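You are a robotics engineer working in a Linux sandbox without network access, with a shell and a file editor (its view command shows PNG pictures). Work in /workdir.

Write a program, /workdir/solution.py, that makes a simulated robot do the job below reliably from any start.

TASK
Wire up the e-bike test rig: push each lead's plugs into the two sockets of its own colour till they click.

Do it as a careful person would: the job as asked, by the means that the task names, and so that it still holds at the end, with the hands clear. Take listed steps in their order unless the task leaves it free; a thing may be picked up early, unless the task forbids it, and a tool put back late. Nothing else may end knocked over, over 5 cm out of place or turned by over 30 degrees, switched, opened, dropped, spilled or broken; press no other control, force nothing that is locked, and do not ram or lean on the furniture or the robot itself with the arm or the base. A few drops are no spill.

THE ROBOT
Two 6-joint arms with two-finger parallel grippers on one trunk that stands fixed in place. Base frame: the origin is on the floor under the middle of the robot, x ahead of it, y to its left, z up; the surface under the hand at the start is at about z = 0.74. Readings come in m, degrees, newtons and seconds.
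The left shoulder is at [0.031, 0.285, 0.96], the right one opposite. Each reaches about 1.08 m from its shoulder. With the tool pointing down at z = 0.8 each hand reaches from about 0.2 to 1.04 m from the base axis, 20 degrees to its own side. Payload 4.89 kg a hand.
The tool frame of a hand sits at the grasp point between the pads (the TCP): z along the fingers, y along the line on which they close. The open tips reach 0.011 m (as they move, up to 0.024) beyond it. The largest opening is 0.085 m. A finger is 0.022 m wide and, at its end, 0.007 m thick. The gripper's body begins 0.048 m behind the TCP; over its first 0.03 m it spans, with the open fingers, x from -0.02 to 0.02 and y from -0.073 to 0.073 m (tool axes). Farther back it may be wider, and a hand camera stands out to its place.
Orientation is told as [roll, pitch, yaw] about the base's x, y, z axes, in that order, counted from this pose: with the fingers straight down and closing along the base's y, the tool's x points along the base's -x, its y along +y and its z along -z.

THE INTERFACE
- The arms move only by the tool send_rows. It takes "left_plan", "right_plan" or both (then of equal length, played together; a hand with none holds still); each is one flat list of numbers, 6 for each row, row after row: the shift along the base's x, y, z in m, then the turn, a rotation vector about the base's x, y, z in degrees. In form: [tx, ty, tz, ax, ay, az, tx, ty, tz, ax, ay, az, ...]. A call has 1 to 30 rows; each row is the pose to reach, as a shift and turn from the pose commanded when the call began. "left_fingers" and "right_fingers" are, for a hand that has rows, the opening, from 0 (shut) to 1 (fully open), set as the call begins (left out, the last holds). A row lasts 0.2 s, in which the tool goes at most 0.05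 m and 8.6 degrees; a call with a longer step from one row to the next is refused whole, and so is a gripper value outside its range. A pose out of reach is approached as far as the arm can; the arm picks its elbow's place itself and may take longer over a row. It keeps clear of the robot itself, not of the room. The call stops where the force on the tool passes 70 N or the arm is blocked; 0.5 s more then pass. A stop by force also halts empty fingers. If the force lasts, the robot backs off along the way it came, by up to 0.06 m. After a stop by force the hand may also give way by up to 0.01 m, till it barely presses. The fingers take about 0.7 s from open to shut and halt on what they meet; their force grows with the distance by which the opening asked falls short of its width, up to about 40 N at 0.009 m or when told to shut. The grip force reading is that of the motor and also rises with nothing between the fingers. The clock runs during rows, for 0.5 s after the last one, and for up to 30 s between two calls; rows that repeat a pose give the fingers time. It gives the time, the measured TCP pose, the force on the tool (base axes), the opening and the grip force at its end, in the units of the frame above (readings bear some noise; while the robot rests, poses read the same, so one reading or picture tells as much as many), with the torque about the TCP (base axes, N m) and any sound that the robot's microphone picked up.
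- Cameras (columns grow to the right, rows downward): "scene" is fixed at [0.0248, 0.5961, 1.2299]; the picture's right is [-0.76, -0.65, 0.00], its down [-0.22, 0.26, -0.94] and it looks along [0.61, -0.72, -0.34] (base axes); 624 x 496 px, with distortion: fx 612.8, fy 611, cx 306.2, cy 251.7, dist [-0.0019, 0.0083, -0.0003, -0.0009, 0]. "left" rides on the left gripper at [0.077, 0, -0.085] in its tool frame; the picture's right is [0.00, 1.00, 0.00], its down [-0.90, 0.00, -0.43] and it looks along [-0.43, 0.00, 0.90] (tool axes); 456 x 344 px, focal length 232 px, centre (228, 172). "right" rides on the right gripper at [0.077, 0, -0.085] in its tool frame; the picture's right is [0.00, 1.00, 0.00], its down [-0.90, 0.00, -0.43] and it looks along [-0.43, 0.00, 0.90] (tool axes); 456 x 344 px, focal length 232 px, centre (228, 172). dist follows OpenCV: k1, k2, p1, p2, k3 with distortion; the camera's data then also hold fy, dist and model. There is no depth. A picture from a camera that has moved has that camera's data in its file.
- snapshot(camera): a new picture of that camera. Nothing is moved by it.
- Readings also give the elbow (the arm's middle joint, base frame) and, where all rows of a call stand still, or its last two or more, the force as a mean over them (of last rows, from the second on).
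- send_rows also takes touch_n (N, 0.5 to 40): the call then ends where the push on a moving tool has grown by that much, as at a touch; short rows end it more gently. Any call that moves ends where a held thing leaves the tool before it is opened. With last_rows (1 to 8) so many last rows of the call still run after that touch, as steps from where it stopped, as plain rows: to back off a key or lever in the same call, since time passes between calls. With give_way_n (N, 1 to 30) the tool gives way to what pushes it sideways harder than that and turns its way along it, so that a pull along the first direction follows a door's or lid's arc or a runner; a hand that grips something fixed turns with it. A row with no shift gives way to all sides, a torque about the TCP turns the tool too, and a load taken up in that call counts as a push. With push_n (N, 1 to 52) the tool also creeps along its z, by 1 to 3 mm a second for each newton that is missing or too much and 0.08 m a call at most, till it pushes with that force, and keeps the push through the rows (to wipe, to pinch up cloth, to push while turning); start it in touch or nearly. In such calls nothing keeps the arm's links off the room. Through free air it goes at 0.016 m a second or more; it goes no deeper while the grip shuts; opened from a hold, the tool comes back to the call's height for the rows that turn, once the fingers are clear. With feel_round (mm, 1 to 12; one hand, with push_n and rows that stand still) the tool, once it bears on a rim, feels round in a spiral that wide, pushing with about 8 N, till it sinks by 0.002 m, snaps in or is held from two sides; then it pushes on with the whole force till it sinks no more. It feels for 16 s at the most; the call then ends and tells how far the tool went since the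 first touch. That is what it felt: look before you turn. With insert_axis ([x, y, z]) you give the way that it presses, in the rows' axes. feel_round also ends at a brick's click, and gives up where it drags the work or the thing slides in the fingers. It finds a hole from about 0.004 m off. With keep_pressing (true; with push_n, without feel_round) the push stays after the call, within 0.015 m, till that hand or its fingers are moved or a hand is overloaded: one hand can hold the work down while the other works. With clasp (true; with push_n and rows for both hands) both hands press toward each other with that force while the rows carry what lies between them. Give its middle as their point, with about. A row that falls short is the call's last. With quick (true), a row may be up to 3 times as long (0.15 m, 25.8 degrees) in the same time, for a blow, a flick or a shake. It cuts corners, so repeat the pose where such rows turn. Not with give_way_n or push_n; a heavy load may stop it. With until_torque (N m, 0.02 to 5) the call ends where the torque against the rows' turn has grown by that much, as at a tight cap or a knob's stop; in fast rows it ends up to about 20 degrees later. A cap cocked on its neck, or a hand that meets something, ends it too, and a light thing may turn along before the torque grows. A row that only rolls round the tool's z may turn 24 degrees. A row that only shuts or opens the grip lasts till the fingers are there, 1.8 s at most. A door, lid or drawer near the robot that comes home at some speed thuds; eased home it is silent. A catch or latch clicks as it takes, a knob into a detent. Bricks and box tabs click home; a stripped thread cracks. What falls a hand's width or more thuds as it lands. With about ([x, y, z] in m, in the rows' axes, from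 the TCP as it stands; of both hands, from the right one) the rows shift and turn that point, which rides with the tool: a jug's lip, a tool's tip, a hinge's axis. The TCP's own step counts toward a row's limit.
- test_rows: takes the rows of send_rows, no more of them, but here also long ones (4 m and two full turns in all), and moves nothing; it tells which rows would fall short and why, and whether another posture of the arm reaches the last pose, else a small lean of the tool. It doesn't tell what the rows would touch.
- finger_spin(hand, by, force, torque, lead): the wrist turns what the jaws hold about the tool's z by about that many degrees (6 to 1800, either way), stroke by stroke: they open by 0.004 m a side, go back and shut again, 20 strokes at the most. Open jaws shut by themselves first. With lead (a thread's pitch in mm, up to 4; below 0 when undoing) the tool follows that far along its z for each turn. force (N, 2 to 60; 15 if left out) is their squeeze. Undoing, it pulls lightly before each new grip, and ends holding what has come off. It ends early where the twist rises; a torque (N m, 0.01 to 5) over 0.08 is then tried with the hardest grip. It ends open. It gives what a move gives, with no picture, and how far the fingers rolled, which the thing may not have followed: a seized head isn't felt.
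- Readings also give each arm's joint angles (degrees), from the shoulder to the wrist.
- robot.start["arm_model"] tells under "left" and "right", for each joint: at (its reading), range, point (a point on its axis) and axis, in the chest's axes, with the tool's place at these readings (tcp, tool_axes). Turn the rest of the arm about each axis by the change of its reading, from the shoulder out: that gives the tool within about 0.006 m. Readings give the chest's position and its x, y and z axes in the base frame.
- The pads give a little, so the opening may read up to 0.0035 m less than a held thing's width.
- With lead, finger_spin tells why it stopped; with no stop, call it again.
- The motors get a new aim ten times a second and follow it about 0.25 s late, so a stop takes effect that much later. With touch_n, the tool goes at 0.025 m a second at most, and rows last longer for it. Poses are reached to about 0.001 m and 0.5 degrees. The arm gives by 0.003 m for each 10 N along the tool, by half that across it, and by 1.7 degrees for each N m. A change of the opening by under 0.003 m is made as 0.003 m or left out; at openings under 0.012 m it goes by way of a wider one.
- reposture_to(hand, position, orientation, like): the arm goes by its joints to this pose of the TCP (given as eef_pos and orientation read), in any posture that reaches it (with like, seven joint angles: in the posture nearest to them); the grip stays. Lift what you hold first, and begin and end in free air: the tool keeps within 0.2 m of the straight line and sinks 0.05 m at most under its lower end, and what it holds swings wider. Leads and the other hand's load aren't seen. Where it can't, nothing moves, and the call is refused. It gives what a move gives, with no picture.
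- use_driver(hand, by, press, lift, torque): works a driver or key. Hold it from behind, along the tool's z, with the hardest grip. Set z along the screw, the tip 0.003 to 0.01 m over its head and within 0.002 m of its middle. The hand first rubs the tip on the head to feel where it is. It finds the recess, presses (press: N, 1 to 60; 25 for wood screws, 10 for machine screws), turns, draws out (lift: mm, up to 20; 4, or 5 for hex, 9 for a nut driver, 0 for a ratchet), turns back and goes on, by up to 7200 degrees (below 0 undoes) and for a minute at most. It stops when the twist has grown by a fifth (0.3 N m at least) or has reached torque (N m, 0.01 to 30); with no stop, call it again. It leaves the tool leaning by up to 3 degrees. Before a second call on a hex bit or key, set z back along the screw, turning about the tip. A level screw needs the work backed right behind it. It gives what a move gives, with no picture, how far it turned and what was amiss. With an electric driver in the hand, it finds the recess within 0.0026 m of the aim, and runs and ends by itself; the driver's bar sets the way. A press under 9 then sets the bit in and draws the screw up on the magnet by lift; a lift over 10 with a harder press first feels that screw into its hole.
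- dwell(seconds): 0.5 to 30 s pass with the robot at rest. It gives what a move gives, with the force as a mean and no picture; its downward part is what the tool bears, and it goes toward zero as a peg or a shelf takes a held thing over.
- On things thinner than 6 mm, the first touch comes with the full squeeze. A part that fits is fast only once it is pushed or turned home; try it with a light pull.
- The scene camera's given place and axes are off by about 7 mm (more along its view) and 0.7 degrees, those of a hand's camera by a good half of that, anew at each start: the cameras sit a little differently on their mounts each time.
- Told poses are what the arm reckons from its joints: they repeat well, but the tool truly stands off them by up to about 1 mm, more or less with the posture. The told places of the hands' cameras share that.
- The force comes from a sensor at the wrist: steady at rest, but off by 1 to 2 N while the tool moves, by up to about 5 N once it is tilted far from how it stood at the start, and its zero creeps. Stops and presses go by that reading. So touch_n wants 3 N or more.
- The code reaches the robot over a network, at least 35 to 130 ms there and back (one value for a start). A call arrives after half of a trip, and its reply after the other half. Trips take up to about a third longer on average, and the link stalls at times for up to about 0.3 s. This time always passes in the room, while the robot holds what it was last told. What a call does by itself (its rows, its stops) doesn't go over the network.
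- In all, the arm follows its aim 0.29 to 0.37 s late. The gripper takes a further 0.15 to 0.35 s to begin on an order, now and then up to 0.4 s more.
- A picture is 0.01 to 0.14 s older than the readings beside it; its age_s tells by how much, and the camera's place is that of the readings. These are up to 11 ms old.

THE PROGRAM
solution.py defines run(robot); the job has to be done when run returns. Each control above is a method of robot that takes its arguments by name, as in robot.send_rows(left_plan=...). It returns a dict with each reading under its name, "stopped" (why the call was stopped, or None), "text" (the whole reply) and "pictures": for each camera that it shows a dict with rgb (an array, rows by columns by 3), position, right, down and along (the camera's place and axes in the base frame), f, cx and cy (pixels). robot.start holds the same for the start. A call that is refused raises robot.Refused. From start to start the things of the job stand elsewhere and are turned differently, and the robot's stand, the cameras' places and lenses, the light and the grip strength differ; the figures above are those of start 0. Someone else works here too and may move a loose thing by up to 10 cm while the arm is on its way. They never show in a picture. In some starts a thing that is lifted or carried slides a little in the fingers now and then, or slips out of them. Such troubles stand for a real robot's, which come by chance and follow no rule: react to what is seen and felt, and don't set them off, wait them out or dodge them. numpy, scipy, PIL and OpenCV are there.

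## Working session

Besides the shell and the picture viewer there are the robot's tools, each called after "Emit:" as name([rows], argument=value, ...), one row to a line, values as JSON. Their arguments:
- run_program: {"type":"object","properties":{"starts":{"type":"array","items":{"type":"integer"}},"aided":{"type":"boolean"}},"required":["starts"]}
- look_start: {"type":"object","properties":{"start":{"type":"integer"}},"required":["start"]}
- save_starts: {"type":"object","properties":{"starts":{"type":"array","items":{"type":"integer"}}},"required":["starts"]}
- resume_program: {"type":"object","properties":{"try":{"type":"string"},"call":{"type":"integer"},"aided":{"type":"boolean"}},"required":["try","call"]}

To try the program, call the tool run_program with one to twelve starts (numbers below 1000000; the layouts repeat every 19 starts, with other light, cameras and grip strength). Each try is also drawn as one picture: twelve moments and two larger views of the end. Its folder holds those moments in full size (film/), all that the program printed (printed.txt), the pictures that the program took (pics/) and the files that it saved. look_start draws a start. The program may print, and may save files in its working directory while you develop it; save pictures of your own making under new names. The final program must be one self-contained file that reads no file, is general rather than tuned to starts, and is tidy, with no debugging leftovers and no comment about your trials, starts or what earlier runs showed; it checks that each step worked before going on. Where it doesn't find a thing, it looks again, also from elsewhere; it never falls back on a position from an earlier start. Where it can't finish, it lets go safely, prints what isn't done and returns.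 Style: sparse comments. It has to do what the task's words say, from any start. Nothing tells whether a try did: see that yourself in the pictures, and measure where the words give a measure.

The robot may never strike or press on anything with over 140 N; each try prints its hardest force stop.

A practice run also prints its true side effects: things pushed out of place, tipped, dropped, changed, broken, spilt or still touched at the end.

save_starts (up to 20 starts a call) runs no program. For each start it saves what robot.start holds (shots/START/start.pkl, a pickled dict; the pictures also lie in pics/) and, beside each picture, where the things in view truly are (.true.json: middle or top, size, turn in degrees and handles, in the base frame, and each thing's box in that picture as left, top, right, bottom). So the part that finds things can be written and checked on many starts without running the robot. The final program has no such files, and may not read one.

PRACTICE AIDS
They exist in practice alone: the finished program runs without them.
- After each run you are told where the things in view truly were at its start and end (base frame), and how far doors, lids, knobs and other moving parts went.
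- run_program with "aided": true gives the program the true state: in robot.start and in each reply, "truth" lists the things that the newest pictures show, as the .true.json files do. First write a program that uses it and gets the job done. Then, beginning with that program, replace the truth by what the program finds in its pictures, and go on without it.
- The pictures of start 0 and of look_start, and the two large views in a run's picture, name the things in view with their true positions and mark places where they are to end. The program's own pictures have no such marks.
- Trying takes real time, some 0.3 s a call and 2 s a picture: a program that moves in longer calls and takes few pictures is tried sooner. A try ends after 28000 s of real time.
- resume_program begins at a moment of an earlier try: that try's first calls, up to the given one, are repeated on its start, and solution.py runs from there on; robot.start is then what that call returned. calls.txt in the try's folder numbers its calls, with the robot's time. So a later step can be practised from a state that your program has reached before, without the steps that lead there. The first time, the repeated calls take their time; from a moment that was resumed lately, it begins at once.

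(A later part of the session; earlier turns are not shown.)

```bash
cd /workdir/dev; cat p_base.py p_ring.py p_plug.py
```

```text
import functools
import itertools

import cv2
import numpy as np
from scipy.optimize import least_squares
from scipy.spatial import cKDTree
from scipy.spatial.distance import cdist
from scipy.spatial.transform import Rotation

UP = np.array([0.0, 0.0, 1.0])
COLOURS = ["red", "purple", "blue", "green", "white", "yellow"]
HUES = {"red": (358, 14), "purple": (268, 22), "blue": (216, 18), "green": (135, 35), "yellow": (51, 9)}

# Places along the rig's face, from the controller's middle: (on the controller, on the part's own box).
SOCKETS = {"red": (0.080, 0.290), "purple": (0.048, 0.220), "blue": (0.016, -0.150),
           "green": (-0.016, 0.150), "white": (-0.048, -0.220), "yellow": (-0.080, -0.290)}
BENCH_Z = 0.74
SOCKET_HEIGHT = 0.040
RING_OUTER, RING_INNER = 0.0135, 0.0072


def unit(angle):
    return np.array([np.cos(angle), np.sin(angle), 0.0])


def wrap(angle):
    return (angle + np.pi) % (2 * np.pi) - np.pi


def turned(vector, angle):
    return Rotation.from_rotvec(angle * UP).apply(vector)


class View:
    """A picture with its camera; mount is a correction (shift, turn) in the camera's own axes."""

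    def __init__(self, picture, mount=np.zeros(6)):
        self.picture = picture
        self.rgb = np.asarray(picture["rgb"])
        told = np.column_stack([picture["right"], picture["down"], picture["along"]])
        self.position = np.asarray(picture["position"]) + told @ mount[:3]
        self.axes = told @ Rotation.from_rotvec(mount[3:]).as_matrix()
        self.focal = np.array([picture["f"], picture.get("fy", picture["f"])])
        self.centre = np.array([picture["cx"], picture["cy"]]) - 0.5
        self.dist = picture.get("dist")

    def project(self, points):
        local = (points - self.position) @ self.axes
        xy = local[..., :2] / np.maximum(local[..., 2:], 1e-3)
        if self.dist is not None:
            k1, k2, p1, p2, k3 = self.dist
            x, y = xy[..., 0], xy[..., 1]
            r2 = np.minimum(x * x + y * y, 2.0)
            gain = 1 + r2 * (k1 + r2 * (k2 + r2 * k3))
            xy = np.stack([x * gain + 2 * p1 * x * y + p2 * (r2 + 2 * x * x),
                           y * gain + 2 * p2 * x * y + p1 * (r2 + 2 * y * y)], -1)
        return xy * self.focal + self.centre

    def sample(self, image, points):
        return sample(image, self.project(points))


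def sample(image, pixels):
    """The image's values at pixels (column, row), 0 outside it."""
    grid = np.clip(pixels, -9, 9999).astype(np.float32).reshape(-1, 2)
    rows = np.resize(grid, (len(grid) // 256 + 1, 256, 2))
    values = cv2.remap(image, rows, None, cv2.INTER_LINEAR).reshape((-1,) + image.shape[2:])
    return values[:len(grid)].reshape(pixels.shape[:-1] + image.shape[2:])


class Rig:
    """The rig's frame: s along the sockets' face, d out of it, h above the bench."""

    def __init__(self, x, y, yaw, bench=BENCH_Z):
        self.yaw, self.bench = yaw, bench
        self.origin = np.array([x, y, bench])
        self.axes = np.array([unit(yaw), unit(yaw + np.pi / 2), UP])
        self.inward = yaw - np.pi / 2

    def at(self, s, d, h):
        return self.origin + np.stack(np.broadcast_arrays(s, d, h), -1) @ self.axes

    def local(self, points):
        return (points - self.origin) @ self.axes.T


def hue_maps(rgb):
    hue, saturation, value = cv2.split(cv2.cvtColor(rgb.astype(np.float32) / 255, cv2.COLOR_RGB2HSV))
    maps = {}
    for colour, (middle, spread) in HUES.items():
        off = (hue - middle + 180) % 360 - 180
        floor = 0.5 if colour == "yellow" else 0.2
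        maps[colour] = (np.exp(-0.5 * (off / spread) ** 2) * np.clip((saturation - floor) / 0.2, 0, 1)
                        * np.clip((value - 0.08) / 0.1, 0, 1)).astype(np.float32)
    return maps


def search_rig(view):
    """The rig's pose that lays its row of coloured rings best over the picture, and how well it fits."""
    maps = hue_maps(view.rgb)
    step = 0.004
    xs, ys = np.arange(0.0, 1.3, step), np.arange(-0.7, 0.7, step)
    grid = np.stack(np.broadcast_arrays(xs[None], ys[:, None], BENCH_Z + SOCKET_HEIGHT), -1)
    best = (0.0, None)
    for sector in np.radians(np.arange(-45, 106, 30)):
        on = [0.0103 * (np.cos(a) * unit(sector) + np.sin(a) * UP) for a in np.arange(8) * np.pi / 4]
        off = [0.019 * UP, -0.019 * UP, 0 * UP]
        pixels = [view.project(grid + offset) for offset in on + off]
        rings = {}
        for colour, image in maps.items():
            values = np.array([sample(image, p) for p in pixels])
            ring = np.clip(values[:8].mean(0) - values[8:].mean(0), 0, 1)
            rings[colour] = cv2.GaussianBlur(cv2.dilate(ring, np.ones((3, 3))), (0, 0), 0.8)
        for yaw in sector + np.radians(np.arange(-15, 15, 0.75)):
            total = 0
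            for colour, ring in rings.items():
                for s in SOCKETS[colour]:
                    shift = np.column_stack([np.eye(2), -s * unit(yaw)[:2] / step])
                    total = total + cv2.warpAffine(ring, shift, ring.shape[::-1])
            row, column = np.unravel_index(total.argmax(), total.shape)
            if total[row, column] / 10 > best[0]:
                best = (total[row, column] / 10, Rig(xs[column], ys[row], yaw))
    return best


def peak(scores):
    """Column and row of a map's highest point, to a fraction of a cell."""
    row, column = np.unravel_index(scores[1:-1, 1:-1].argmax(), np.subtract(scores.shape, 2))
    patch = scores[row:row + 3, column:column + 3]
    fine = [np.clip((a - c) / min(2 * (a - 2 * b + c), -1e-9), -1, 1) for a, b, c in (patch[1], patch[:, 1])]
    return column + 1 + fine[0], row + 1 + fine[1]


def find_ring(view, rig, s, reach):
    """The pixel of the middle of the ring near s, or None where no whole ring shows."""
    cell, half = 0.0004, 42
    span = half + int(reach / cell)
    ticks = np.arange(-span, span + 1) * cell
    pixels = view.project(rig.at(s + ticks[None], 0, SOCKET_HEIGHT + ticks[:, None]))
    height, width = view.rgb.shape[:2]
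    if not np.all((pixels[span, span] > 12) & (pixels[span, span] < (width - 12, height - 12))):
        return None
    patch = sample(view.rgb.astype(np.float32), pixels)
    radius = np.hypot(*np.mgrid[-half:half + 1, -half:half + 1]) * cell
    edges = sum(sign * (radius - r) / 0.001 * np.exp(-0.5 * ((radius - r) / 0.001) ** 2) / radius.clip(0.001)
                for sign, r in ((1, RING_INNER), (-1, RING_OUTER)))
    edges = (edges - edges.mean()).astype(np.float32)
    scores = np.sqrt(sum(cv2.matchTemplate(patch[..., k], edges, cv2.TM_CCORR) ** 2 for k in range(3)))
    offset = (np.array(peak(scores)) - (span - half)) * cell
    middle = rig.at(s + offset[0], 0, SOCKET_HEIGHT + offset[1])
    angles = np.arange(16) * np.pi / 8
    spokes = np.outer(np.cos(angles), rig.axes[0]) + np.outer(np.sin(angles), UP)
    on, off = (view.sample(view.rgb, middle + r * spokes).astype(float) for r in (0.011, 0.0158))
    contrast = np.median(on - off, axis=0)
    share = (on - off) @ contrast / max(contrast @ contrast, 1.0)
    if np.linalg.norm(contrast) < 12 or share.min() < 0.4 or share.max() > 2.0:
        return None
    return view.project(middle)


def calibrate(pictures, rig):
    """Rig pose, socket places and the hand camera's mounting error that best explain the rings seen."""
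    nominal = np.array([s for colour in COLOURS for s in SOCKETS[colour]])
    state = np.r_[rig.origin, rig.yaw, np.zeros(6 + len(nominal))]
    spread = np.r_[0.003, 0.003, 0.006, [0.006] * 3, [0.001] * len(nominal)]

    def unpack(x):
        return Rig(x[0], x[1], x[3], x[2]), x[4:10], nominal + x[10:]

    def misfit(x):
        rig, mount, places = unpack(x)
        rings = rig.at(places, 0, SOCKET_HEIGHT)
        expected = np.array([View(picture, mount).project(rings) for picture in pictures])
        return np.r_[(expected - seen)[found].ravel(), 0.5 * x[4:] / spread]

    for reach in (0.013, 0.006, 0.003):
        rig, mount, places = unpack(state)
        seen = np.full((len(pictures), len(places), 2), np.nan)
        for i, picture in enumerate(pictures):
            view = View(picture, mount)
            for j, s in enumerate(places):
                pixel = find_ring(view, rig, s, reach)
                if pixel is not None:
                    seen[i, j] = pixel
        found = np.isfinite(seen[..., 0])
        if found.sum() < 12:
            return None
        fit = least_squares(misfit, state, loss="soft_l1", f_scale=0.7, x_scale=0.003)
        state = fit.x
    return unpack(state)


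# A plug's outline: radius at places along its axis, counted from its middle towards the pin.
OUTLINE_T = np.array([-0.0245, -0.013, -0.0105, 0.016])
OUTLINE_R = np.array([0.0032, 0.0049, 0.0063, 0.0061])
PLUG_RADIUS, PLUG_FRONT, PIN_TIP, CABLE_RADIUS = 0.0063, 0.016, 0.0245, 0.0023

# Log ratios red/green and blue/green of each lead, relative to those of the bench.
TINTS = {"red": (0.88, 0.17), "purple": (0.2, 0.95), "blue": (-0.55, 0.8),
         "green": (-0.9, -0.24), "white": (-0.12, 0.26), "yellow": (0.0, -0.75)}

CELL = 0.0015
MAP_S, MAP_D = np.meshgrid(np.arange(-0.42, 0.45, CELL), np.arange(0.006, 0.28, CELL))


def tint_maps(rgb, bench):
    """For each lead colour, how much of each pixel it covers."""
    ratio = np.log((rgb.astype(np.float32) + 12) / (np.asarray(bench, np.float32) + 12))
    light = ratio[..., 1]
    a, b = ratio[..., 0] - light, ratio[..., 2] - light
    maps = {}
    for colour, (ta, tb) in TINTS.items():
        size = ta * ta + tb * tb
        along, across = (a * ta + b * tb) / size, np.abs(a * tb - b * ta) / size
        aligned = np.clip((0.6 * along + 0.03 / size ** 0.5 - across) / (0.25 * np.abs(along) + 1e-3), 0, 1)
        maps[colour] = np.clip(1.25 * along - 0.1, 0, 1) * aligned
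    strength = np.hypot(a, b)
    maps["white"] *= np.clip((light + 0.3) / 0.25, 0, 1) * np.clip((0.6 - strength) / 0.15, 0, 1)
    maps["blue"] *= np.clip(np.maximum((strength - 0.35) / 0.15, -light / 0.15 * (strength > 0.3)), 0, 1)
    # The yellow lead tinges its own shadow on the wood; it ends where its glow has halved.
    glow = np.exp(light) * (1 - np.exp(b)) * (maps["yellow"] > 0.02)
    brightest = np.maximum(cv2.dilate(cv2.blur(glow, (3, 3)), np.ones((9, 9))), 0.2)
    maps["yellow"] = np.minimum(maps["yellow"], np.clip((glow / brightest - 0.12) / 0.66, 0, 1))
    halo = cv2.dilate(np.maximum(maps["blue"], maps["purple"]), np.ones((3, 3)))
    maps["white"] *= np.clip(1.5 - 2 * halo, 0, 1)
    return maps


class Look:
    """A hand camera's picture, of use beyond and between the fingertips, with the leads' colours picked out."""

    def __init__(self, view, rig, fingertips):
        self.view = view
        self.tips = view.project(fingertips)
        pixels = view.project(rig.at(*np.meshgrid(np.arange(-0.32, 0.4, 0.004), np.arange(0.02, 0.22, 0.004)), 0))
        bench = sample(view.rgb, pixels)[self.shows(pixels)]
        self.tints = tint_maps(view.rgb, np.median(bench if len(bench) > 50 else view.rgb[0], axis=0))
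        self.pixel_size = (view.position[2] - rig.bench) / view.focal[0]
        # Sheen and floor are as pale as the white lead, but wider.
        width = 2 * int(0.013 / self.pixel_size) + 1
        narrow = cv2.morphologyEx(self.tints["white"], cv2.MORPH_TOPHAT, np.ones((width, width)))
        self.masks = {colour: (narrow if colour == "white" else tint) > 0.4 for colour, tint in self.tints.items()}

    def shows(self, pixels):
        u, v = pixels[..., 0], pixels[..., 1]
        height, width = self.view.rgb.shape[:2]
        (left, right), row = np.sort(self.tips[:, 0]), self.tips[:, 1].min()
        gap = (np.abs(u - (left + right) / 2) < 0.42 * (right - left)) & (v < 0.8 * height)
        return (u > 1) & (u < width - 2) & (v > 1) & ((v < row - 2) | gap)

    def others(self, colour):
        masks = [mask for other, mask in self.masks.items() if other != colour]
        return cv2.dilate(np.any(masks, axis=0).astype(np.float32), np.ones((3, 3)))


class Plug:
    def __init__(self, colour, pose, score):
        self.colour, self.pose, self.score = colour, np.array(pose, float), score
        self.centre, self.heading, self.pitch = self.pose[:3], self.pose[3], self.pose[4]


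def plug_axes(poses):
    heading, pitch = poses[..., 3], poses[..., 4]
    return np.stack([np.cos(heading) * np.cos(pitch), np.sin(heading) * np.cos(pitch), np.sin(pitch)], -1)


def outline(poses, eye, grow):
    """Points on the silhouettes of plugs (x, y, z, heading, pitch) as seen from eye, grown outward."""
    centre, axis = poses[:, None, :3], plug_axes(poses)[:, None]
    sight = centre - eye
    side = np.cross(axis, sight)
    side /= np.linalg.norm(side, axis=-1, keepdims=True)
    rim = np.cross(axis, side)
    rim *= -np.sign((rim * sight).sum(-1, keepdims=True) * (axis * sight).sum(-1, keepdims=True))
    t = np.arange(-0.023, 0.015, 0.002)[:, None]
    radius = np.interp(t, OUTLINE_T, OUTLINE_R) + grow
    arc = np.radians(np.linspace(35, 145, 10))[:, None]
    front = (PLUG_FRONT + grow) * axis + (OUTLINE_R[-1] + 0.5 * grow) * (np.cos(arc) * side + np.sin(arc) * rim)
    return centre + np.concatenate([t * axis + radius * side, t * axis - radius * side, front], axis=1)


def outline_steps(look, colour, poses, margin):
    inner, outer = (look.view.project(outline(poses, look.view.position, g)) for g in (-margin, margin))
    shown = look.shows(outer)
    return (sample(look.tints[colour], inner) - sample(look.tints[colour], outer)) * shown, inner, shown


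def likeness(looks, colour, pose):
    """How well a plug at this pose shows in the looks, leaving out what other leads hide."""
    found = expected = 0.0
    for look in looks:
        steps, inner, shown = outline_steps(look, colour, pose[None], 0.002)
        found += steps.mean()
        expected += np.maximum(shown * (1 - sample(look.others(colour), inner)), steps).mean()
    return float(found / max(expected, 0.5 * min(len(looks), 2)))


def climb(score, start, steps, rounds):
    """Pattern search for the highest score, on ever finer grids."""
    best = np.array(start, float)
    moves = np.array(list(itertools.product(*[(-1, 0, 1) if step else (0,) for step in steps]))) * steps
    for level in range(rounds):
        for _ in range(6):
            trials = best + moves * 0.5 ** level
            choice = trials[score(trials, level).argmax()]
            if np.allclose(choice, best, atol=1e-7, rtol=0):
                break
            best = choice
    return best


def fit_plug(looks, plug, bench):
    """The plug's pose that best fits its outline in the looks."""
    looks = [look for look in looks if look.shows(look.view.project(plug.centre))]
    if not looks:
        return Plug(plug.colour, plug.pose, 0.0)

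    def score(poses, level):
        margin = 0.0025 if level < 2 else 0.0013
        fit = sum(outline_steps(look, plug.colour, poses, margin)[0].mean(-1) for look in looks) / len(looks)
        return fit - 4.0 * np.abs(poses[:, 2] - bench - PLUG_RADIUS) - 0.2 * np.abs(poses[:, 4])

    stereo = len(looks) > 1
    pose = climb(score, plug.pose, np.array([0.002, 0.002, 0.002 * stereo, 0.08, 0.08 * stereo]), 4)
    return Plug(plug.colour, pose, likeness(looks, plug.colour, pose))


def tail_offset(look, colour, centre, axis, side):
    """How far beside and how far above its expected place the tail of a held plug shows."""
    t = np.arange(-0.029, -0.006, 0.001)
    radius = np.interp(t, np.r_[OUTLINE_T[0] - 0.001, OUTLINE_T], np.r_[CABLE_RADIUS, OUTLINE_R])
    offsets = np.array(list(itertools.product(np.arange(-14, 15) * 0.00025, np.arange(-14, 15) * 0.001)))
    middle = centre + (offsets @ [side, np.cross(axis, side)])[:, None] + np.outer(t, axis)
    inner, outer = (sum(look.view.sample(look.tints[colour], middle + np.outer(radius + grow, way))
                        for way in (side, -side)) for grow in (-0.0009, 0.0007))
    return offsets[((inner - outer).mean(-1) - 6 * np.abs(offsets[:, 1])).argmax()]


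def nose_offset(look, colour, centre, axis, side):
    """How far above its expected place the front edge of a held plug shows; 0 if no edge stands out."""
    up, offsets, arc = np.cross(axis, side), np.arange(-14, 15) * 0.0005, np.radians(np.arange(50, 131, 10))[:, None]
    rim = centre + OUTLINE_R[-1] * (np.cos(arc) * side + np.sin(arc) * up) + offsets[:, None, None] * up
    inner, outer = (look.view.sample(look.tints[colour], rim + (PLUG_FRONT + grow) * axis).mean(-1)
                    for grow in (-0.0012, 0.0012))
    return offsets[(inner - outer).argmax()] if (inner - outer).max() > 0.3 else 0.0


def plug_template(angle):
    y, x = np.mgrid[-22:23, -22:23] * CELL
    t, side = x * np.cos(angle) + y * np.sin(angle), np.abs(y * np.cos(angle) - x * np.sin(angle))
    radius = np.interp(t, OUTLINE_T, OUTLINE_R)
    inside = (t > -0.030) & (t < PLUG_FRONT - 0.001) & (side < radius - 0.001)
    flanks = (t > -0.026) & (t < PLUG_FRONT + 0.003) & (side > radius + 0.002) & (side < radius + 0.006)
    ahead = (t > PIN_TIP - 0.002) & (t < 0.031) & (side < 0.007)
    return (inside / inside.sum() - 0.7 * flanks / flanks.sum() - 0.4 * ahead / ahead.sum()).astype(np.float32)


ANGLES = np.radians(np.arange(0, 360, 10))
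TEMPLATES = [plug_template(angle) for angle in ANGLES]


def find_plugs(looks, rig, colour, wanted):
    """Up to so many loose plugs of one colour, on the bench or propped up over it."""
    found = []
    for height in (PLUG_RADIUS, 0.014, 0.022):
        total = count = 0
        for look in looks:
            pixels = look.view.project(rig.at(MAP_S, MAP_D, height))
            tint = sample(look.tints[colour], pixels)
            weight = look.shows(pixels) * np.maximum(1 - 0.9 * sample(look.others(colour), pixels), tint)
            total, count = total + tint * weight, count + weight
        image = (total / np.maximum(count, 0.5)).astype(np.float32)
        scores = np.array([cv2.filter2D(image, -1, shape, borderType=cv2.BORDER_CONSTANT) for shape in TEMPLATES])
        best = scores.max(0)
        for _ in range(wanted + 2):
            cell = np.unravel_index(best.argmax(), best.shape)
            if best[cell] < 0.35:
                break
            best[np.hypot(MAP_S - MAP_S[cell], MAP_D - MAP_D[cell]) < 0.012] = 0
            centre = rig.at(MAP_S[cell], MAP_D[cell], height)
            heading = rig.yaw + ANGLES[scores[(slice(None),) + cell].argmax()]
            found += [fit_plug(looks, Plug(colour, np.r_[centre + shift * unit(turn), turn, 0], 0), rig.bench)
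                      for turn, shift in ((heading, 0), (heading + np.pi, -0.006))]
        plugs = []
        for plug in sorted(found, key=lambda plug: -plug.score):
            loose = rig.local(plug.centre)[2] < 0.032
            if plug.score > 0.5 and loose and not any(same_plug(other, plug) for other in plugs):
                plugs.append(plug)
        if len(plugs) >= wanted and plugs[wanted - 1].score > 0.7:
            break
    return plugs[:wanted]


def same_plug(a, b):
    offset = b.centre - a.centre
    return abs(offset @ unit(a.heading)) < 0.035 and abs(offset @ unit(a.heading + np.pi / 2)) < 0.009


def plug_balls(pose):
    """A plug as a row of balls (x, y, z, radius), from its tail to its pin."""
    t = np.r_[np.arange(-0.023, 0.014, 0.003), 0.019, 0.022]
    radius = np.where(t > PLUG_FRONT, 0.003, np.interp(t, OUTLINE_T, OUTLINE_R))
    return np.column_stack([pose[:3] + np.outer(t, plug_axes(pose)), radius])


def cable_maps(look, plugs):
    """For each colour: the pixels along its cable's middle, and a map of how likely that middle is elsewhere."""
    view = look.view
    covered = {colour: np.zeros(view.rgb.shape[:2], np.uint8) for colour in COLOURS}
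    for plug in plugs:
        balls = plug_balls(plug.pose)
        sizes = balls[:, 3] * view.focal[0] / np.maximum((balls[:, :3] - view.position) @ view.axes[:, 2], 0.02)
        for pixel, size in zip(view.project(balls[:, :3]).clip(-999, 9999), sizes):
            for colour in (plug.colour, "white"):
                cv2.circle(covered[colour], (int(round(pixel[0])), int(round(pixel[1]))), int(size + 2), 1, -1)
    maps = {}
    for colour in COLOURS:
        free = covered[colour] == 0
        soft = cv2.GaussianBlur(look.tints[colour] * free, (0, 0), CABLE_RADIUS / look.pixel_size)
        mask = look.masks[colour] & free
        depth = cv2.distanceTransform(mask.astype(np.uint8), cv2.DIST_L2, 5) + 2 * soft
        ridge = mask & (soft > 0.36) & (depth > cv2.dilate(depth, np.ones((3, 3))) - 0.4)
        middle = np.argwhere(ridge)[:, ::-1]
        hidden = np.maximum(look.others(colour), covered["white"])
        maps[colour] = middle[look.shows(middle)], np.maximum(np.minimum(soft / 0.65, 1.15), 0.55 * hidden)
    return maps


def find_cables(looks, rig, plugs):
    """For each colour, points along its cable: each from the first look that shows it, as high as the others say."""
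    maps = [cable_maps(look, plugs) for look in looks]
    heights = np.arange(CABLE_RADIUS, 0.07, 0.0015)
    cables = {colour: np.empty((0, 3)) for colour in COLOURS}
    for (i, look), colour in itertools.product(enumerate(looks), COLOURS):
        pixels, view = maps[i][colour][0][:1500], look.view
        if len(pixels) < 4:
            continue
        rays = np.column_stack([(pixels - view.centre) / view.focal, np.ones(len(pixels))]) @ view.axes.T
        points = view.position + (rays / rays[:, 2:])[:, None] * (rig.bench + heights - view.position[2])[:, None]
        votes = []
        for other, seen in zip(looks, maps):
            if other is not look:
                at = other.view.project(points)
                votes.append(np.where(other.shows(at), sample(seen[colour][1], at), 0.5))
        weights = np.exp(-0.5 * (cdist(pixels, pixels) * look.pixel_size / 0.005) ** 2)
        scores = weights @ np.mean(votes, axis=0) / weights.sum(1, keepdims=True)
        level = (scores - 1.5 * heights).argmax(1)
        on_bench = rig.local(points[:, 0])[:, 0] > (-0.335 if colour == "white" else -0.45)
        points, scores = points[np.arange(len(level)), level], scores[np.arange(len(level)), level]
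        s, d, h = rig.local(points).T
        keep = on_bench & (scores > 0.45) & (h < 0.062) & (d > np.where(h < 0.012, 0.006, 0.02))
        keep &= (d < 0.3) & (s < 0.45)
        keep &= (cdist(points, points[keep]) < 0.007).sum(1) * look.pixel_size > 0.005
        for earlier in looks[:i]:
            keep &= ~earlier.shows(earlier.view.project(points))
        cables[colour] = np.concatenate([cables[colour], points[keep]])
    return {colour: bridged(points, [plug for plug in plugs if plug.colour == colour])
            for colour, points in cables.items()}


def thinned(points):
    return points[np.unique((points / 0.0015).round(), axis=0, return_index=True)[1]]


def bridged(points, plugs):
    """A cable's points, with the hidden stretches filled in between ends that face each other."""
    points = thinned(points)
    near = cdist(points[:, :2], points[:, :2]) < 0.008
    ways = (points - near @ points / near.sum(1, keepdims=True))[:, :2]
    last = np.linalg.norm(ways, axis=1) > 0.0028
    ends = np.concatenate([points[last]] + [plug_balls(plug.pose)[:1, :3] for plug in plugs])
    ways = np.concatenate([ways[last]] + [-unit(plug.heading)[None, :2] for plug in plugs])
    spans = (ends - ends[:, None])[..., :2]
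    gaps = cdist(ends, ends)
    facing = np.einsum("abk,ak->ab", spans, ways) > 0.8 * gaps * np.linalg.norm(ways, axis=1, keepdims=True)
    gaps = np.where(facing & facing.T, gaps, np.inf)
    links = [np.linspace(end, ends[row.argmin()], 24) for end, row in zip(ends, gaps) if row.min() < 0.045]
    return thinned(np.concatenate([points] + links))
```

```bash
cd /workdir/dev; cat p_hand.py p_plan.py
```

```text
TOOL_DOWN = np.diag([-1.0, 1.0, -1.0])
CAMERA_ON_TOOL = np.array([0.077, 0.0, -0.085])
FULL_OPENING = 0.085
TIP, HALF_FINGER = 0.0238, 0.011
SHOULDER = np.array([0.06, 0.42, 0.96])
LONGEST_STRETCH = 0.811


def tool_axes(heading, lean, roll=0.0):
    """Fingers down, leaning towards the heading (degrees), the camera behind them; rolled about the heading."""
    return Rotation.from_euler("yxz", [-np.radians(lean), np.radians(roll), heading]).as_matrix() @ TOOL_DOWN


def stretch(position, axes):
    """How far the left arm's wrist must be from its shoulder for this pose of the tool."""
    wrist = position - 0.242 * axes[:, 2] - SHOULDER
    bearing = np.arctan2(wrist[1], wrist[0]) + np.arcsin(min(0.134 / np.hypot(*wrist[:2]), 1))
    link = np.cross(axes[:, 2], unit(bearing + np.pi / 2))
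    wrist = wrist - 0.1 * link / np.linalg.norm(link)
    return np.hypot(wrist @ unit(bearing), wrist[2])


def reachable(position, axes):
    wrist = position - 0.242 * axes[:, 2]
    return 0.19 < stretch(position, axes) < LONGEST_STRETCH and np.hypot(*wrist[:2]) > 0.25


def hand_corners(opening):
    """The outermost points of fingers, links, body and camera, in the tool's axes."""
    half = opening / 2
    corners = [(x * sign, y, z) for sign in (1, -1) for x, y, z in (
        (0.011, half + 0.007, TIP), (0.011, half + 0.013, 0.016), (0.015, half + 0.027, -0.02),
        (0.015, max(0.064, half + 0.035), -0.06), (0.027, 0.027, -0.1), (0.027, 0.027, -0.2),
        (0.038, 0, -0.1), (0.038, 0, -0.2), (0, 0.038, -0.1), (0, 0.038, -0.2))]
    corners += [(-0.054, 0.015, -0.085), (-0.054, 0.015, -0.125), (0.085, 0.015, -0.083), (0.099, 0.015, -0.106)]
    return np.array([(x, y * sign, z) for x, y, z in corners for sign in (1, -1)])


def rig_clearance(rig, position, axes, opening):
    """How far the hand keeps in front of the rig's plinth, face and handlebar."""
    s, d, h = rig.local(position + hand_corners(opening) @ axes.T).T
    front = np.select([h < 0.015, h < 0.085], [0.007, 0.001], -0.014)
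    return np.max([d - front, np.abs(s) - 0.37, h - 0.24], axis=0).min()


def between(start, goal, step):
    (position, axes), (goal_position, goal_axes) = start, goal
    turn = Rotation.from_matrix(goal_axes @ axes.T).as_rotvec()
    count = int(max(np.linalg.norm(goal_position - position) / step, np.linalg.norm(turn) / 0.13)) + 1
    return [(position + (goal_position - position) * share, Rotation.from_rotvec(turn * share).as_matrix() @ axes)
            for share in np.arange(1, count + 1) / count]


class Hand:
    """One arm: what it last read, and the pose that it was last told to take (aim)."""

    def __init__(self, robot, side):
        self.robot, self.side = robot, side
        self.read(robot.start)
        self.aim, self.aim_axes = self.position, self.axes

    def read(self, reply):
        self.reply = reply  #dbg
        angles = reply[self.side + "_orientation"]
        self.axes = Rotation.from_euler("xyz", angles, degrees=True).as_matrix() @ TOOL_DOWN
        self.position = np.array(reply[self.side + "_eef_pos"])
        self.force = np.array(reply[self.side + "_ft_force"])
        self.width = reply[self.side + "_grip_width"]
        self.heard = str(reply.get("heard") or "")
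        self.halted = bool(reply.get("stopped")) or "out of reach" in reply.get("text", "")
        note_reply(reply)  #dbg

    def move(self, *poses, step=0.04, opening=None, rest=0, **options):
        """Go through poses (position, axes or None); False if the arm was stopped or fell short."""
        path = [(self.aim, self.aim_axes)]
        for position, axes in poses:
            path += between(path[-1], (position, path[-1][1] if axes is None else axes), step)
        path = path[1:] + path[-1:] * rest
        if opening is not None:
            options[self.side + "_fingers"] = float(opening / FULL_OPENING)
        while path:
            part, path = path[:30], path[30:]
            plan = [np.r_[p - self.aim, Rotation.from_matrix(r @ self.aim_axes.T).as_rotvec(degrees=True)]
                    for p, r in part]
            self.read(self.robot.send_rows(**{self.side + "_plan": np.ravel(plan).tolist()}, **options))
            if self.halted:
                self.aim, self.aim_axes = self.position, self.axes
                return False
            self.aim, self.aim_axes = part[-1]
        return True

    def shift(self, by, **options):
        return self.move((self.aim + by, None), **options)

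    def settle(self, position, axes, tolerance):
        """In free air, trim the aim till the measured pose is the one wanted."""
        for _ in range(3):
            turn = Rotation.from_matrix(axes @ self.axes.T).magnitude()
            if np.linalg.norm(position - self.position) < tolerance and turn < 0.012:
                break
            self.aim, self.aim_axes = self.position, self.axes
            self.move((position, axes), rest=1)

    def fingertips(self):
        """The inner corners of the fingertips on the camera's side."""
        reach = TIP - 0.0125 * (self.width / FULL_OPENING) ** 2
        return self.position + np.array([(HALF_FINGER, y * self.width, reach) for y in (-0.5, 0.5)]) @ self.axes.T

    def picture(self, camera=None):
        camera = camera or self.side
        return self.robot.snapshot(camera=camera)["pictures"][camera]


ENTRY_HEIGHT, CLEAR_LIFT = 0.069, 0.014
WIDEST_TURN = np.radians(105)
LONGEST_DRAG, TAUT_LENGTH = 0.09, 0.265
BLOCKED, SHUN = 8.0, 4.5

# The fingers and their links as blocks: half width, thickness beyond the opening, and reach along the tool.
FINGER_BLOCKS = np.array([(0.011, 0.007, TIP), (0.011, 0.013, 0.016), (0.015, 0.027, -0.017), (0.015, 0.05, -0.045)])
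# Stances of the fingers: lean, how far they reach below the point, how far back they stand, and a cost.
FIRM_STANCES = [(15, 0.0075, 0, 0), (25, 0.0075, 0, 0.3), (15, 0.0045, 0, 0.5), (15, 0.0075, 0.004, 0.6),
                (35, 0.0075, 0, 0.8), (25, 0.0075, 0.004, 1.2)]
LIGHT_STANCES = [(0, 0.0075, 0, 0), (15, 0.0075, 0, 0.1), (30, 0.0075, 0, 0.4)]
PINCH = (0, 0.0016, 0, 1.0)
# Play between the open fingers and the thing, their offset to one side, their skew against its axis, and a cost.
SPANS = [(0.012, 0, 0, 0), (0.0065, 0, 0, 0.15), (0.0065, 0.0015, 0, 0.4), (0.0065, -0.0015, 0, 0.4),
         (0.0065, 0, 0.4, 1.5), (0.0065, 0, -0.4, 1.5)]
ENTRIES = np.array([(x, y, 0) for x in np.arange(-0.036, 0.037, 0.004) for y in np.arange(-0.04, 0.041, 0.004)])
EXITS = np.array([(x, y, 0) for x in np.arange(-0.08, 0.021, 0.01) for y in np.arange(-0.05, 0.051, 0.01)])


class Scene:
    """The leads as one survey shows them; filled maps the places of sockets that got a plug to their colours."""

    def __init__(self, looks, rig, filled):
        self.looks, self.rig = sorted(looks, key=lambda look: look.view.axes[2, 2]), rig
        self.seated = {s: colour for s, colour in filled.items() if not self.shows_empty(s, colour)}
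        self.vacant = {colour: [s for s in SOCKETS[colour] if s not in self.seated] for colour in COLOURS}
        self.plugs = {colour: find_plugs(looks, rig, colour, len(places))
                      for colour, places in self.vacant.items() if places}
        self.home = [Plug(colour, np.r_[rig.at(s, PLUG_FRONT, SOCKET_HEIGHT), rig.inward, 0], 1.0)
                     for s, colour in self.seated.items()]
        self.cloud = find_cables(self.looks, rig, self.loose() + self.home)

    def loose(self):
        return [plug for plugs in self.plugs.values() for plug in plugs]

    def missing(self):
        return [colour for colour, plugs in self.plugs.items() if len(plugs) < len(self.vacant[colour])]

    def refine(self, look, plug):
        """Take in a close look at a plug; its better pose, or None if it no longer lies there."""
        self.looks = [look] + self.looks
        better = fit_plug(self.looks + [look], plug, self.rig.bench)
        if likeness([look], plug.colour, better.pose) < 0.4:
            return None
        self.plugs[plug.colour] = [better if other is plug else other for other in self.plugs[plug.colour]]
        self.cloud = find_cables(self.looks, self.rig, self.loose() + self.home)
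        return better

    def shows_empty(self, s, colour):
        """Whether some look sees clean through where a plug in this socket would be."""
        for look in self.looks:
            pixels = look.view.project(self.rig.at(s, np.arange(0.018, 0.034, 0.002), SOCKET_HEIGHT))
            covered = np.maximum(sample(look.tints[colour], pixels), sample(look.others(colour), pixels))
            if look.shows(pixels).all() and covered.mean() < 0.15:
                return True
        return False

    def trace(self, plug, count=14):
        """Points down the plug's cable, 6 mm apart, each with the heading that leads back to the plug."""
        points = self.cloud[plug.colour]
        at, way, path, gaps = plug.centre + OUTLINE_T[0] * plug_axes(plug.pose), -unit(plug.heading), [], 0
        while len(path) < count and gaps < 4:
            ahead = at + 0.006 * way
            offset = points - ahead
            near = ((np.abs(offset @ way) < 0.004) & (np.abs(offset @ np.cross(UP, way)) < 0.006)
                    & (np.abs(offset[:, 2]) < 0.009))
            gaps = 0 if near.any() else gaps + 1
            if near.any():
                middle = offset[near].mean(0)
                ahead = ahead + middle - (middle @ way) * way
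                way = (0.009 * way + ahead - at) * (1, 1, 0)
                way /= np.linalg.norm(way)
            at = ahead
            path.append((at, np.arctan2(-way[1], -way[0]), gaps == 0))
        return [(point, heading) for point, heading, seen in path if seen]

    def presumed(self, colour):
        """For a plug that doesn't show: one at the far end of the cable, as far as that can be followed."""
        for other in self.home + self.loose():
            path = self.trace(other, 46) if other.colour == colour else []
            if path:
                point, heading = path[-1]
                return Plug(colour, np.r_[point + OUTLINE_T[0] * unit(heading), heading + np.pi, 0], 0.0)
        return None

    def arcs_over(self, plug, grip):
        """The finished leads that stand round the grip and under whose arcs the plug's cable runs out."""
        own = np.concatenate([plug_balls(plug.pose)[::-1, :3]] + [[at] for at, _ in self.trace(plug, 24)])
        fingers = grip.point + (0 if grip.entry is None else grip.entry)
        own = own[np.linalg.norm(own - fingers, axis=1).argmin():]
        arcs = []
        for colour, points in self.cloud.items():
            above = (cdist(own[:, :2], points[:, :2]) < 0.008) & (points[:, 2] > own[:, 2:] + 0.003)
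            if not self.vacant[colour] and beyond(colour, self.rig.local(fingers)[0]) < 0.005 and above.any():
                arcs.append(colour)
        return arcs

    def caught(self, plug, grip, socket):
        """Whether the way to the socket would drag another lead's arc taut."""
        return any(beyond(other, socket) > LONGEST_DRAG for other in self.arcs_over(plug, grip))

    def tails(self, colour):
        """Where this lead's cable leaves those of its plugs that are in."""
        return np.reshape([plug_balls(plug.pose)[0, :3] for plug in self.home if plug.colour == colour], (-1, 3))

    def obstacles(self, plug, cable):
        """All of the leads but this plug and the given stretch of its cable, as balls (x, y, z, radius, give)."""
        own = np.array([point for point, _ in cable] + list(plug_balls(plug.pose)[:, :3]))
        parts = [np.array([[9.0, 9.0, 0.0, 0.0, 1.0]])]
        for colour, points in self.cloud.items():
            if colour == plug.colour:
                points = points[cdist(points * (1, 1, 0.6), own * (1, 1, 0.6)).min(1) > 0.008]
            lever = cdist(points, self.tails(colour)).min(1, initial=1)
            parts.append(np.column_stack([points, 0 * lever + CABLE_RADIUS, np.clip(0.6 * lever, 0.002, 0.025)]))
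        for others, give in ((self.loose(), 0.025), (self.home, 0.0001)):
            parts += [np.insert(plug_balls(other.pose), 4, give, axis=1) for other in others if other is not plug]
        return np.concatenate(parts)


class Grip:
    """A way to take a plug or cable at a point; entry and exit are level offsets on the way in and out."""

    def __init__(self, bench, point, heading, radius, stance, span):
        (lean, depth, back, _), (slack, aside, self.skew, _) = stance, span
        heading += self.skew
        self.point, self.heading, self.radius, self.lean = point, heading, radius, lean
        self.opening = 2 * (radius + HALF_FINGER * abs(np.sin(self.skew))) / np.cos(self.skew) + slack
        self.axes, self.cost = tool_axes(heading, lean), stance[-1] + span[-1]
        self.level = np.array([unit(heading), unit(heading + np.pi / 2), UP])
        front, heel = self.axes @ (-HALF_FINGER, 0, TIP), self.axes @ (HALF_FINGER, 0, TIP)
        lowest = max(bench + 0.0006, point[2] - depth)
        self.position = point + (HALF_FINGER - back) * unit(heading) - front + aside * self.axes[:, 1]
        self.position[2] = lowest - heel[2]
        self.over = point[2] + radius + 0.002 - lowest
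        self.entry, self.exit = None, np.zeros(3)

    def raised(self, by):
        return self.position + self.axes[:, 2] * by / self.axes[2, 2]

    def aligned(self, plug):
        """The plug as the shutting fingers leave it."""
        return Plug(plug.colour, np.r_[self.point + turned(plug.centre - self.point, self.skew),
                                       plug.heading + self.skew, plug.pitch], plug.score)

    def room(self, balls):
        """How far each ball lies outside each of the open fingers' blocks, the space between them included."""
        x, y, z = ((balls[:, :3] - self.position) @ self.axes).T
        gaps = np.stack([np.abs(x), np.abs(y) - self.opening / 2, z], -1) - FINGER_BLOCKS[:, None]
        return np.linalg.norm(gaps.clip(0), axis=-1) + gaps.max(-1).clip(None, 0) - balls[:, 3]

    def hanging(self, balls):
        """Which balls are high enough for fingers that hover over the point to push them aside."""
        return (balls[:, :3] - self.raised(self.over)) @ self.axes[:, 2] < TIP - 0.0005

    def strain(self, rig, balls, entries, goals, opening):
        """How far fingers let down at entries push hanging balls on their way to goals, in shares of their give."""
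        across = self.axes[:, :2]
        local = (balls[:, :3] - self.position) @ across
        side = local - (entries @ across)[:, None]
        shut = FINGER_BLOCKS[1, :2] + balls[:, 3:4]
        pushed = (shut + (0, opening / 2) - np.sign(side) * (local - (goals @ across)[:, None])).clip(0)
        pushed = pushed * (1 + (np.sign(side) * (rig.axes[1] @ across)).clip(0))
        pushed = np.where(np.abs(side) > shut + 0.001, pushed, np.inf).min(-1)
        return (pushed / balls[:, 4]).max(-1, initial=0)


def within_turn(rig, heading):
    return abs(wrap(heading - rig.inward)) < WIDEST_TURN
< truncated lines 284-287 >
...clearance(rig, position, axes, opening) > 0.001


def rate_grip(rig, grip, balls):
    """Choose the grip's entry and give its cost: below 1 it is clean, from BLOCKED on it would catch something."""
    if not (fits(rig, grip.position, grip.axes, grip.opening) and reachable(grip.raised(ENTRY_HEIGHT), grip.axes)):
        return np.inf
    room, hanging = grip.room(balls), grip.hanging(balls)
    if room[:, balls[:, 4] < 0.001].min(initial=1) < 0.0015:
        return np.inf
    low = room[:2, ~hanging].min(initial=1)
    cost = 250 * np.clip(0.003 - low, 0, 0.004) + (BLOCKED - 500 * low if low < -0.001 else 0)
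    cost += 3 * (-room[2:] / balls[:, 4]).max(initial=0)
    if room[:2, hanging].min(initial=1) > 0.001:
        return cost
    # Shut fingers go down beside the hanging cables and then shoulder them out of the way.
    entries, high = ENTRIES @ grip.level, balls[hanging]
    strain = grip.strain(rig, high, entries, 0 * entries, grip.opening)
    beside = np.abs(((high[:, :3] - grip.position - entries[:, None]) @ grip.axes)[..., :2]) - FINGER_BLOCKS[1, :2]
    gap = (beside.max(-1) - high[:, 3]).min(-1)
    prices = (1 + 20 * np.linalg.norm(entries, axis=1) + 2 * strain + 12 * (strain - 1).clip(0)
              + 300 * (0.004 - gap).clip(0))
    for choice in np.argsort(prices)[:25]:
        entry = entries[choice]
        if (prices[choice] < 20 and fits(rig, grip.raised(grip.over) + entry, grip.axes, 0)
                and reachable(grip.raised(ENTRY_HEIGHT) + entry, grip.axes)):
            grip.entry = entry
            return cost + prices[choice]
    return np.inf


def rate_exit(rig, grip, plug, balls):
    """Choose how to draw the plug out from under what hangs over it before lifting it, and give the cost."""
    exits, high = EXITS @ grip.level, balls[grip.hanging(balls)]
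    entry = np.zeros((1, 3)) if grip.entry is None else grip.entry[None]
    strain = grip.strain(rig, high, entry, exits, 2 * grip.radius)
    nose, across = np.linspace(grip.point, plug.centre + PIN_TIP * unit(plug.heading), 12), grip.axes[:, :2]
    over = balls[balls[:, 2] > plug.centre[2] + 0.006]
    prices = 25 * np.linalg.norm(exits, axis=1) + np.nan_to_num(1.5 * strain + 12 * (strain - 1).clip(0), posinf=20)
    if len(over):
        apart, nearest = cKDTree(over[:, :3] @ across).query((nose + exits[:, None]) @ across)
        overlap = (over[nearest, 3] + 0.007 - apart).clip(0, 0.004)
        prices += (overlap * np.where(over[nearest, 4] < 0.006, 2500, 900)).max(1)
    for choice in np.argsort(prices):
        if fits(rig, grip.raised(CLEAR_LIFT) + exits[choice], grip.axes, 2 * grip.radius):
            grip.exit = exits[choice]
            return prices[choice]
    return 0.0


def best_grip(rig, plug, point, heading, radius, balls, stances):
    """The best of the grips at a point."""
    balls = balls[np.linalg.norm((balls[:, :3] - point)[:, :2], axis=1) < 0.12]
    near = balls[np.linalg.norm((balls[:, :3] - point)[:, :2], axis=1) < 0.075]
    grips = []
    for stance, span in sorted(itertools.product(stances, SPANS), key=lambda pair: pair[0][-1] + pair[1][-1]):
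        if within_turn(rig, heading + span[2]) and all(other.cost > stance[-1] + span[-1] for other in grips):
            grip = Grip(rig.bench, point, heading, radius, stance, span)
            grip.cost += rate_grip(rig, grip, near)
            grips.append(grip)
    grips = [grip for grip in sorted(grips, key=lambda grip: grip.cost)[:4] if np.isfinite(grip.cost)]
    for grip in grips:
        grip.cost += 0.6 * rate_exit(rig, grip, grip.aligned(plug), balls)
    return min(grips, key=lambda grip: grip.cost, default=None)


def body_grip(scene, plug):
    """The best grip on the plug that is firm enough to push it home."""
    balls = scene.obstacles(plug, scene.trace(plug, 4))
    return best_grip(scene.rig, plug, plug.centre, plug.heading, PLUG_RADIUS, balls, FIRM_STANCES)


def count_near(marks, point, radius):
    return sum(np.linalg.norm((mark - point)[:2]) < radius for mark in marks)


def plan_shift(scene, plug, socket, failures, tried):
    """For a plug that can't be taken for good where it lies: a cost, a grip on it or its cable, and a goal."""
    rig, cable = scene.rig, scene.trace(plug, 24)
    balls = scene.obstacles(plug, cable)
    holds = [(plug.centre, plug.heading, PLUG_RADIUS, LIGHT_STANCES + [PINCH])]
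    for point, heading in cable[2:-2]:
        height = rig.bench + CABLE_RADIUS if point[2] < rig.bench + 0.008 else point[2]
        holds.append((np.r_[point[:2], height], heading, CABLE_RADIUS, LIGHT_STANCES))
    grips = []
    for (point, heading, radius, stances), facing in itertools.product(holds, (0, np.pi)):
        cost = 40 * np.linalg.norm(point - plug.centre) + SHUN * count_near(failures, point, 0.01)
        if sum(other.cost < cost for other in grips) < 5:
            grip = best_grip(rig, plug, point, heading + facing, radius, balls, stances)
            if grip:
                grip.cost += cost + 5 * scene.caught(plug, grip, socket)
                grips.append(grip)
    places, plans = free_places(scene, plug, socket, tried), []
    for grip in sorted(grips, key=lambda grip: grip.cost)[:5]:
        cost, goal = choose_goal(scene, plug, grip, places)
        if goal:
            plans.append((grip.cost + cost, grip, goal))
    return min(plans, key=lambda plan: plan[0], default=None)


def at_rest(spread):
    """Distance from the face and splay of a loose plug that has slid to lie so far beside its lead's seated one."""
    return 0.027 + 2.4 * spread ** 2, 5.5 * spread


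def resting_places(scene, plug):
    """Places (s, d, splay) where the plug's springy cable will let it lie, each with a cost."""
    rig, places = scene.rig, []
    anchors = [s for s in SOCKETS[plug.colour] if s in scene.seated]
    for anchor, side, spread in itertools.product(anchors, (1, -1), np.arange(0.04, 0.165, 0.01)):
        lies = [at_rest(spread)] + [(d, 0.21 + 7.5 * d + 0.7 * spread) for d in np.arange(0.1, 0.19, 0.02)]
        wrong_side = side * (scene.vacant[plug.colour][0] - anchor) < 0
        places += [(anchor + side * spread, d, side * splay, 2.0 * wrong_side) for d, splay in lies]
    if not anchors:
        for aside, back in itertools.product(np.arange(-0.08, 0.081, 0.01), np.arange(-0.06, 0.076, 0.015)):
            s, d, _ = rig.local(plug.centre + aside * unit(plug.heading + np.pi / 2) - back * unit(plug.heading))
            swung = wrap(plug.heading - rig.inward) + aside / 0.16
            places += [(s, d, swung - np.clip(swung, -turn, turn), 15 * abs(back) + 2 * turn) for turn in (0, 0.5, 1.2)]
    return [place for place in places if -0.31 < place[0] < 0.34 and 0.028 < place[1] < 0.185]


def free_places(scene, plug, socket, tried):
    """The best places for the plug to lie, each as a cost and the plug there."""
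    rig, balls = scene.rig, scene.obstacles(plug, scene.trace(plug, 36))
    everything = cKDTree(balls[:, :2])
    hanging = cKDTree(balls[(balls[:, 2] > rig.bench + 0.014) | (balls[:, 3] == 0), :2])
    barriers = [other for other in COLOURS if not scene.vacant[other] and beyond(other, socket) > LONGEST_DRAG]
    rough, places = [], []
    for s, d, splay, cost in resting_places(scene, plug):
        there = Plug(plug.colour, np.r_[rig.at(s, d, PLUG_RADIUS), rig.inward + splay, 0], 1.0)
        body, tail = (there.centre + np.outer(t, unit(there.heading)) for t in ((-0.014, 0, 0.014), (-0.035, -0.055)))
        moved = np.linalg.norm(there.centre - plug.centre) + 0.02 * abs(wrap(there.heading - plug.heading))
        cost += (200 * max(0.03 - everything.query(body[:, :2])[0].min(), 0)
                 + 60 * max(0.015 - everything.query(tail[:, :2])[0].min(), 0)
                 + 100 * max(0.02 - hanging.query(tail[:, :2])[0].min(), 0)
                 + 10 * moved + 200 * max(0.03 - moved, 0) + 2 * max(abs(splay) - 1.2, 0) + 100 * max(0.05 - d, 0)
                 + 3 * any(encloses(other, s, d) for other in barriers) + 3 * count_near(tried, there.centre, 0.025))
        rough.append((cost, there))
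    for cost, there in sorted(rough, key=lambda place: place[0])[:60]:
        grip = best_grip(rig, there, there.centre, there.heading, PLUG_RADIUS, balls, FIRM_STANCES)
        places.append((cost + (min(grip.cost, BLOCKED) if grip else BLOCKED), there))
    return sorted(places, key=lambda place: place[0])


def choose_goal(scene, plug, grip, places):
    """The cost and the goal (place, tool's position and axes, lift on the way) to which the grip brings the plug."""
    rig, best = scene.rig, (np.inf, None)
    balls, held = scene.obstacles(plug, scene.trace(plug, 36)), grip.aligned(plug)
    arcs = scene.arcs_over(plug, grip)
    fence = np.concatenate([scene.cloud[other] for other in arcs] + [[(9, 9, 9)]])
    tethers = [(scene.tails(other), TAUT_LENGTH) for other in arcs]
    tethers.append((scene.tails(plug.colour), TAUT_LENGTH + PIN_TIP - np.linalg.norm(grip.point - plug.centre)))
    for cost, there in places:
        turn = wrap(there.heading - held.heading)
        tool = there.centre + turned(grip.position - held.centre, turn)
        tool[2] = grip.position[2] - (grip.point[2] - rig.bench - grip.radius)
        way = np.linspace(grip.position + grip.exit, tool, 30)[:, :2]
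        trail = np.linspace(held.centre + grip.exit, there.centre, 30)[4:, :2]
        passed = (cdist(way, balls[:, :2]).min(0) < 0.02) | (cdist(trail, balls[:, :2]).min(0) < 0.008)
        lift = max((balls[passed, 2] - rig.bench).max(initial=0) + 0.008, CLEAR_LIFT)
        lift += 0.15 * np.linalg.norm(grip.point - plug.centre)
        cost += 30 * (lift - CLEAR_LIFT) + 6 * (cdist(way, fence[:, :2]).min() < 0.005)
        ends = [grip.point + grip.exit, tool + turned(grip.point - grip.position, turn)]
        cost += 500 * sum(max(cdist(ends, tails).sum(1).max() - length, 0) for tails, length in tethers)
        axes = tool_axes(grip.heading + turn, grip.lean)
        if (cost < best[0] and within_turn(rig, grip.heading + turn) and reachable(tool + ENTRY_HEIGHT * UP, axes)
                and fits(rig, tool - 0.003 * rig.axes[1], axes, grip.opening)):
            best = (cost, (there.centre, tool, axes, lift))
    return best


def arc(colour):
    """Where the cable of a lead that is plugged in at both ends will hang (s, d)."""
    low, high = sorted(SOCKETS[colour])
    share = np.linspace(0, 1, 41)
    return low + (high - low) * (share - 0.11 * np.sin(2 * np.pi * share)), 0.04 + 0.095 * np.sin(np.pi * share) ** 0.9


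def encloses(colour, s, d):
    return d < np.interp(s, *arc(colour), left=0, right=0) - 0.005


def beyond(colour, s):
    """How far a place lies outside the span of this lead's sockets."""
    return max(min(SOCKETS[colour]) - s, s - max(SOCKETS[colour]))


def overhung(socket, s, d):
    """How nearly a plug at (s, d) lies under the one in this socket, from 0 to 1."""
    return np.interp(abs(s - socket), [0.026, 0.05], [1, 0]) * np.interp(d, [0.04, 0.07], [1, 0])


def cover(colour, socket, s, d, tethered):
    """How badly this lead, once plugged in at both ends, stands in the way of a plug at (s, d)."""
    arc_s, arc_d = arc(colour)
    nearness = np.clip((0.034 - np.hypot(arc_s - s, arc_d - d - 0.01)) / 0.014, 0, 1)
    return max((nearness * np.interp(arc_d, [0.04, 0.07, 0.1, 0.13], [3, 2, 2, 3])).max(),
               (7 if tethered else 4) * max(overhung(end, s, d) for end in SOCKETS[colour]),
               np.interp(beyond(colour, socket), [0.04, 0.12], [0, 5]) * encloses(colour, s, d))


def clutter(scene, colour, start, end):
    """How badly this lead, lying loose, stands in the way of a plug that slides from start to end (s, d)."""
    points = np.concatenate([scene.cloud[colour]] + [plug_balls(plug.pose)[:, :3] for plug in scene.plugs[colour]])
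    apart = cdist(np.linspace(end, start, 10), scene.rig.local(points)[:, :2]).min(1)
    nearness = np.clip((0.026 - apart) / 0.008, 0, 1)
    return 2.0 * nearness[0] + 1.5 * nearness.max()


def drawn_along(spread, d, pull):
    """Where a plug slides to (spread, d) as its lead's other end is pulled so far towards the face and plugged in."""
    if spread > 0.16:
        return 0.16, 0.045 + 0.55 * d
    slide = min(np.interp(spread, [0.05, 0.1], [0.6, 0.2]) * pull, d - 0.026)
    return max(spread + 0.45 * slide, 0), d - slide


def openings(scene, colour):
    """The ways to go on with a lead: (plug, socket, where that plug lies, where the other lies, where it will lie)."""
    rig, (low, high) = scene.rig, sorted(SOCKETS[colour])
    plugs = scene.plugs[colour]
    places = [rig.local(plug.centre)[:2] for plug in plugs]
    if len(plugs) < 2:
        return [(plug, s, at, None, None) for plug, at in zip(plugs, places) for s in scene.vacant[colour]]
    across = unit(np.angle(sum(np.exp(1j * plug.heading) for plug in plugs)) + np.pi / 2)
    order = (0, 1) if (plugs[1].centre - plugs[0].centre) @ across > 0 else (1, 0)
    ways = []
    for (a, b), s, side in ((order, low, 1), (order[::-1], high, -1)):
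        spread, d = drawn_along(side * (places[b][0] - s), places[b][1], places[a][1] - PLUG_FRONT)
        ways.append((plugs[a], s, places[a], places[b], np.array([s + side * spread, d])))
    return ways


def rank_openings(scene):
    """The next plug and socket of each way to go on, with the trouble that it makes for the plugs still to come."""
    leads = frozenset(colour for colour in scene.plugs if scene.plugs[colour])
    ways = {colour: openings(scene, colour) for colour in leads}

    @functools.lru_cache(None)
    def hindrance(colour, k, other, lies_loose):
        _, s, first, second, end = ways[colour][k]
        slides = [(s, first, first)] + ([] if end is None else [(sum(SOCKETS[colour]) - s, second, end)])
        return sum(clutter(scene, other, a, b) if lies_loose else cover(other, socket, *b, tethered)
                   for tethered, (socket, a, b) in enumerate(slides))

    @functools.lru_cache(None)
    def own_price(colour, k):
        _, s, first, _, end = ways[colour][k]
        if end is None:
            return 3 * abs(first[0] - s)
        axes = tool_axes(scene.rig.inward + at_rest(end[0] - s)[1], 15)
        too_far = stretch(scene.rig.at(*end, 0.03), axes) - LONGEST_STRETCH
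        return 3 * abs(first[0] - s) + 7 * overhung(s, *end) + np.interp(too_far, [-0.01, 0.04], [0, 3])

    def price(colour, k, left):
        others = sum(hindrance(colour, k, other, other in left) for other in COLOURS if other != colour)
        return own_price(colour, k) + others

    @functools.lru_cache(None)
    def least(left):
        return min((price(colour, k, left) + least(left - {colour})
                    for colour in left for k in range(len(ways[colour]))), default=0)

    return [(price(colour, k, leads) + least(leads - {colour}) - 8 * (len(scene.vacant[colour]) < 2), way[0], way[1])
            for colour in COLOURS if colour in leads for k, way in enumerate(ways[colour])]
```

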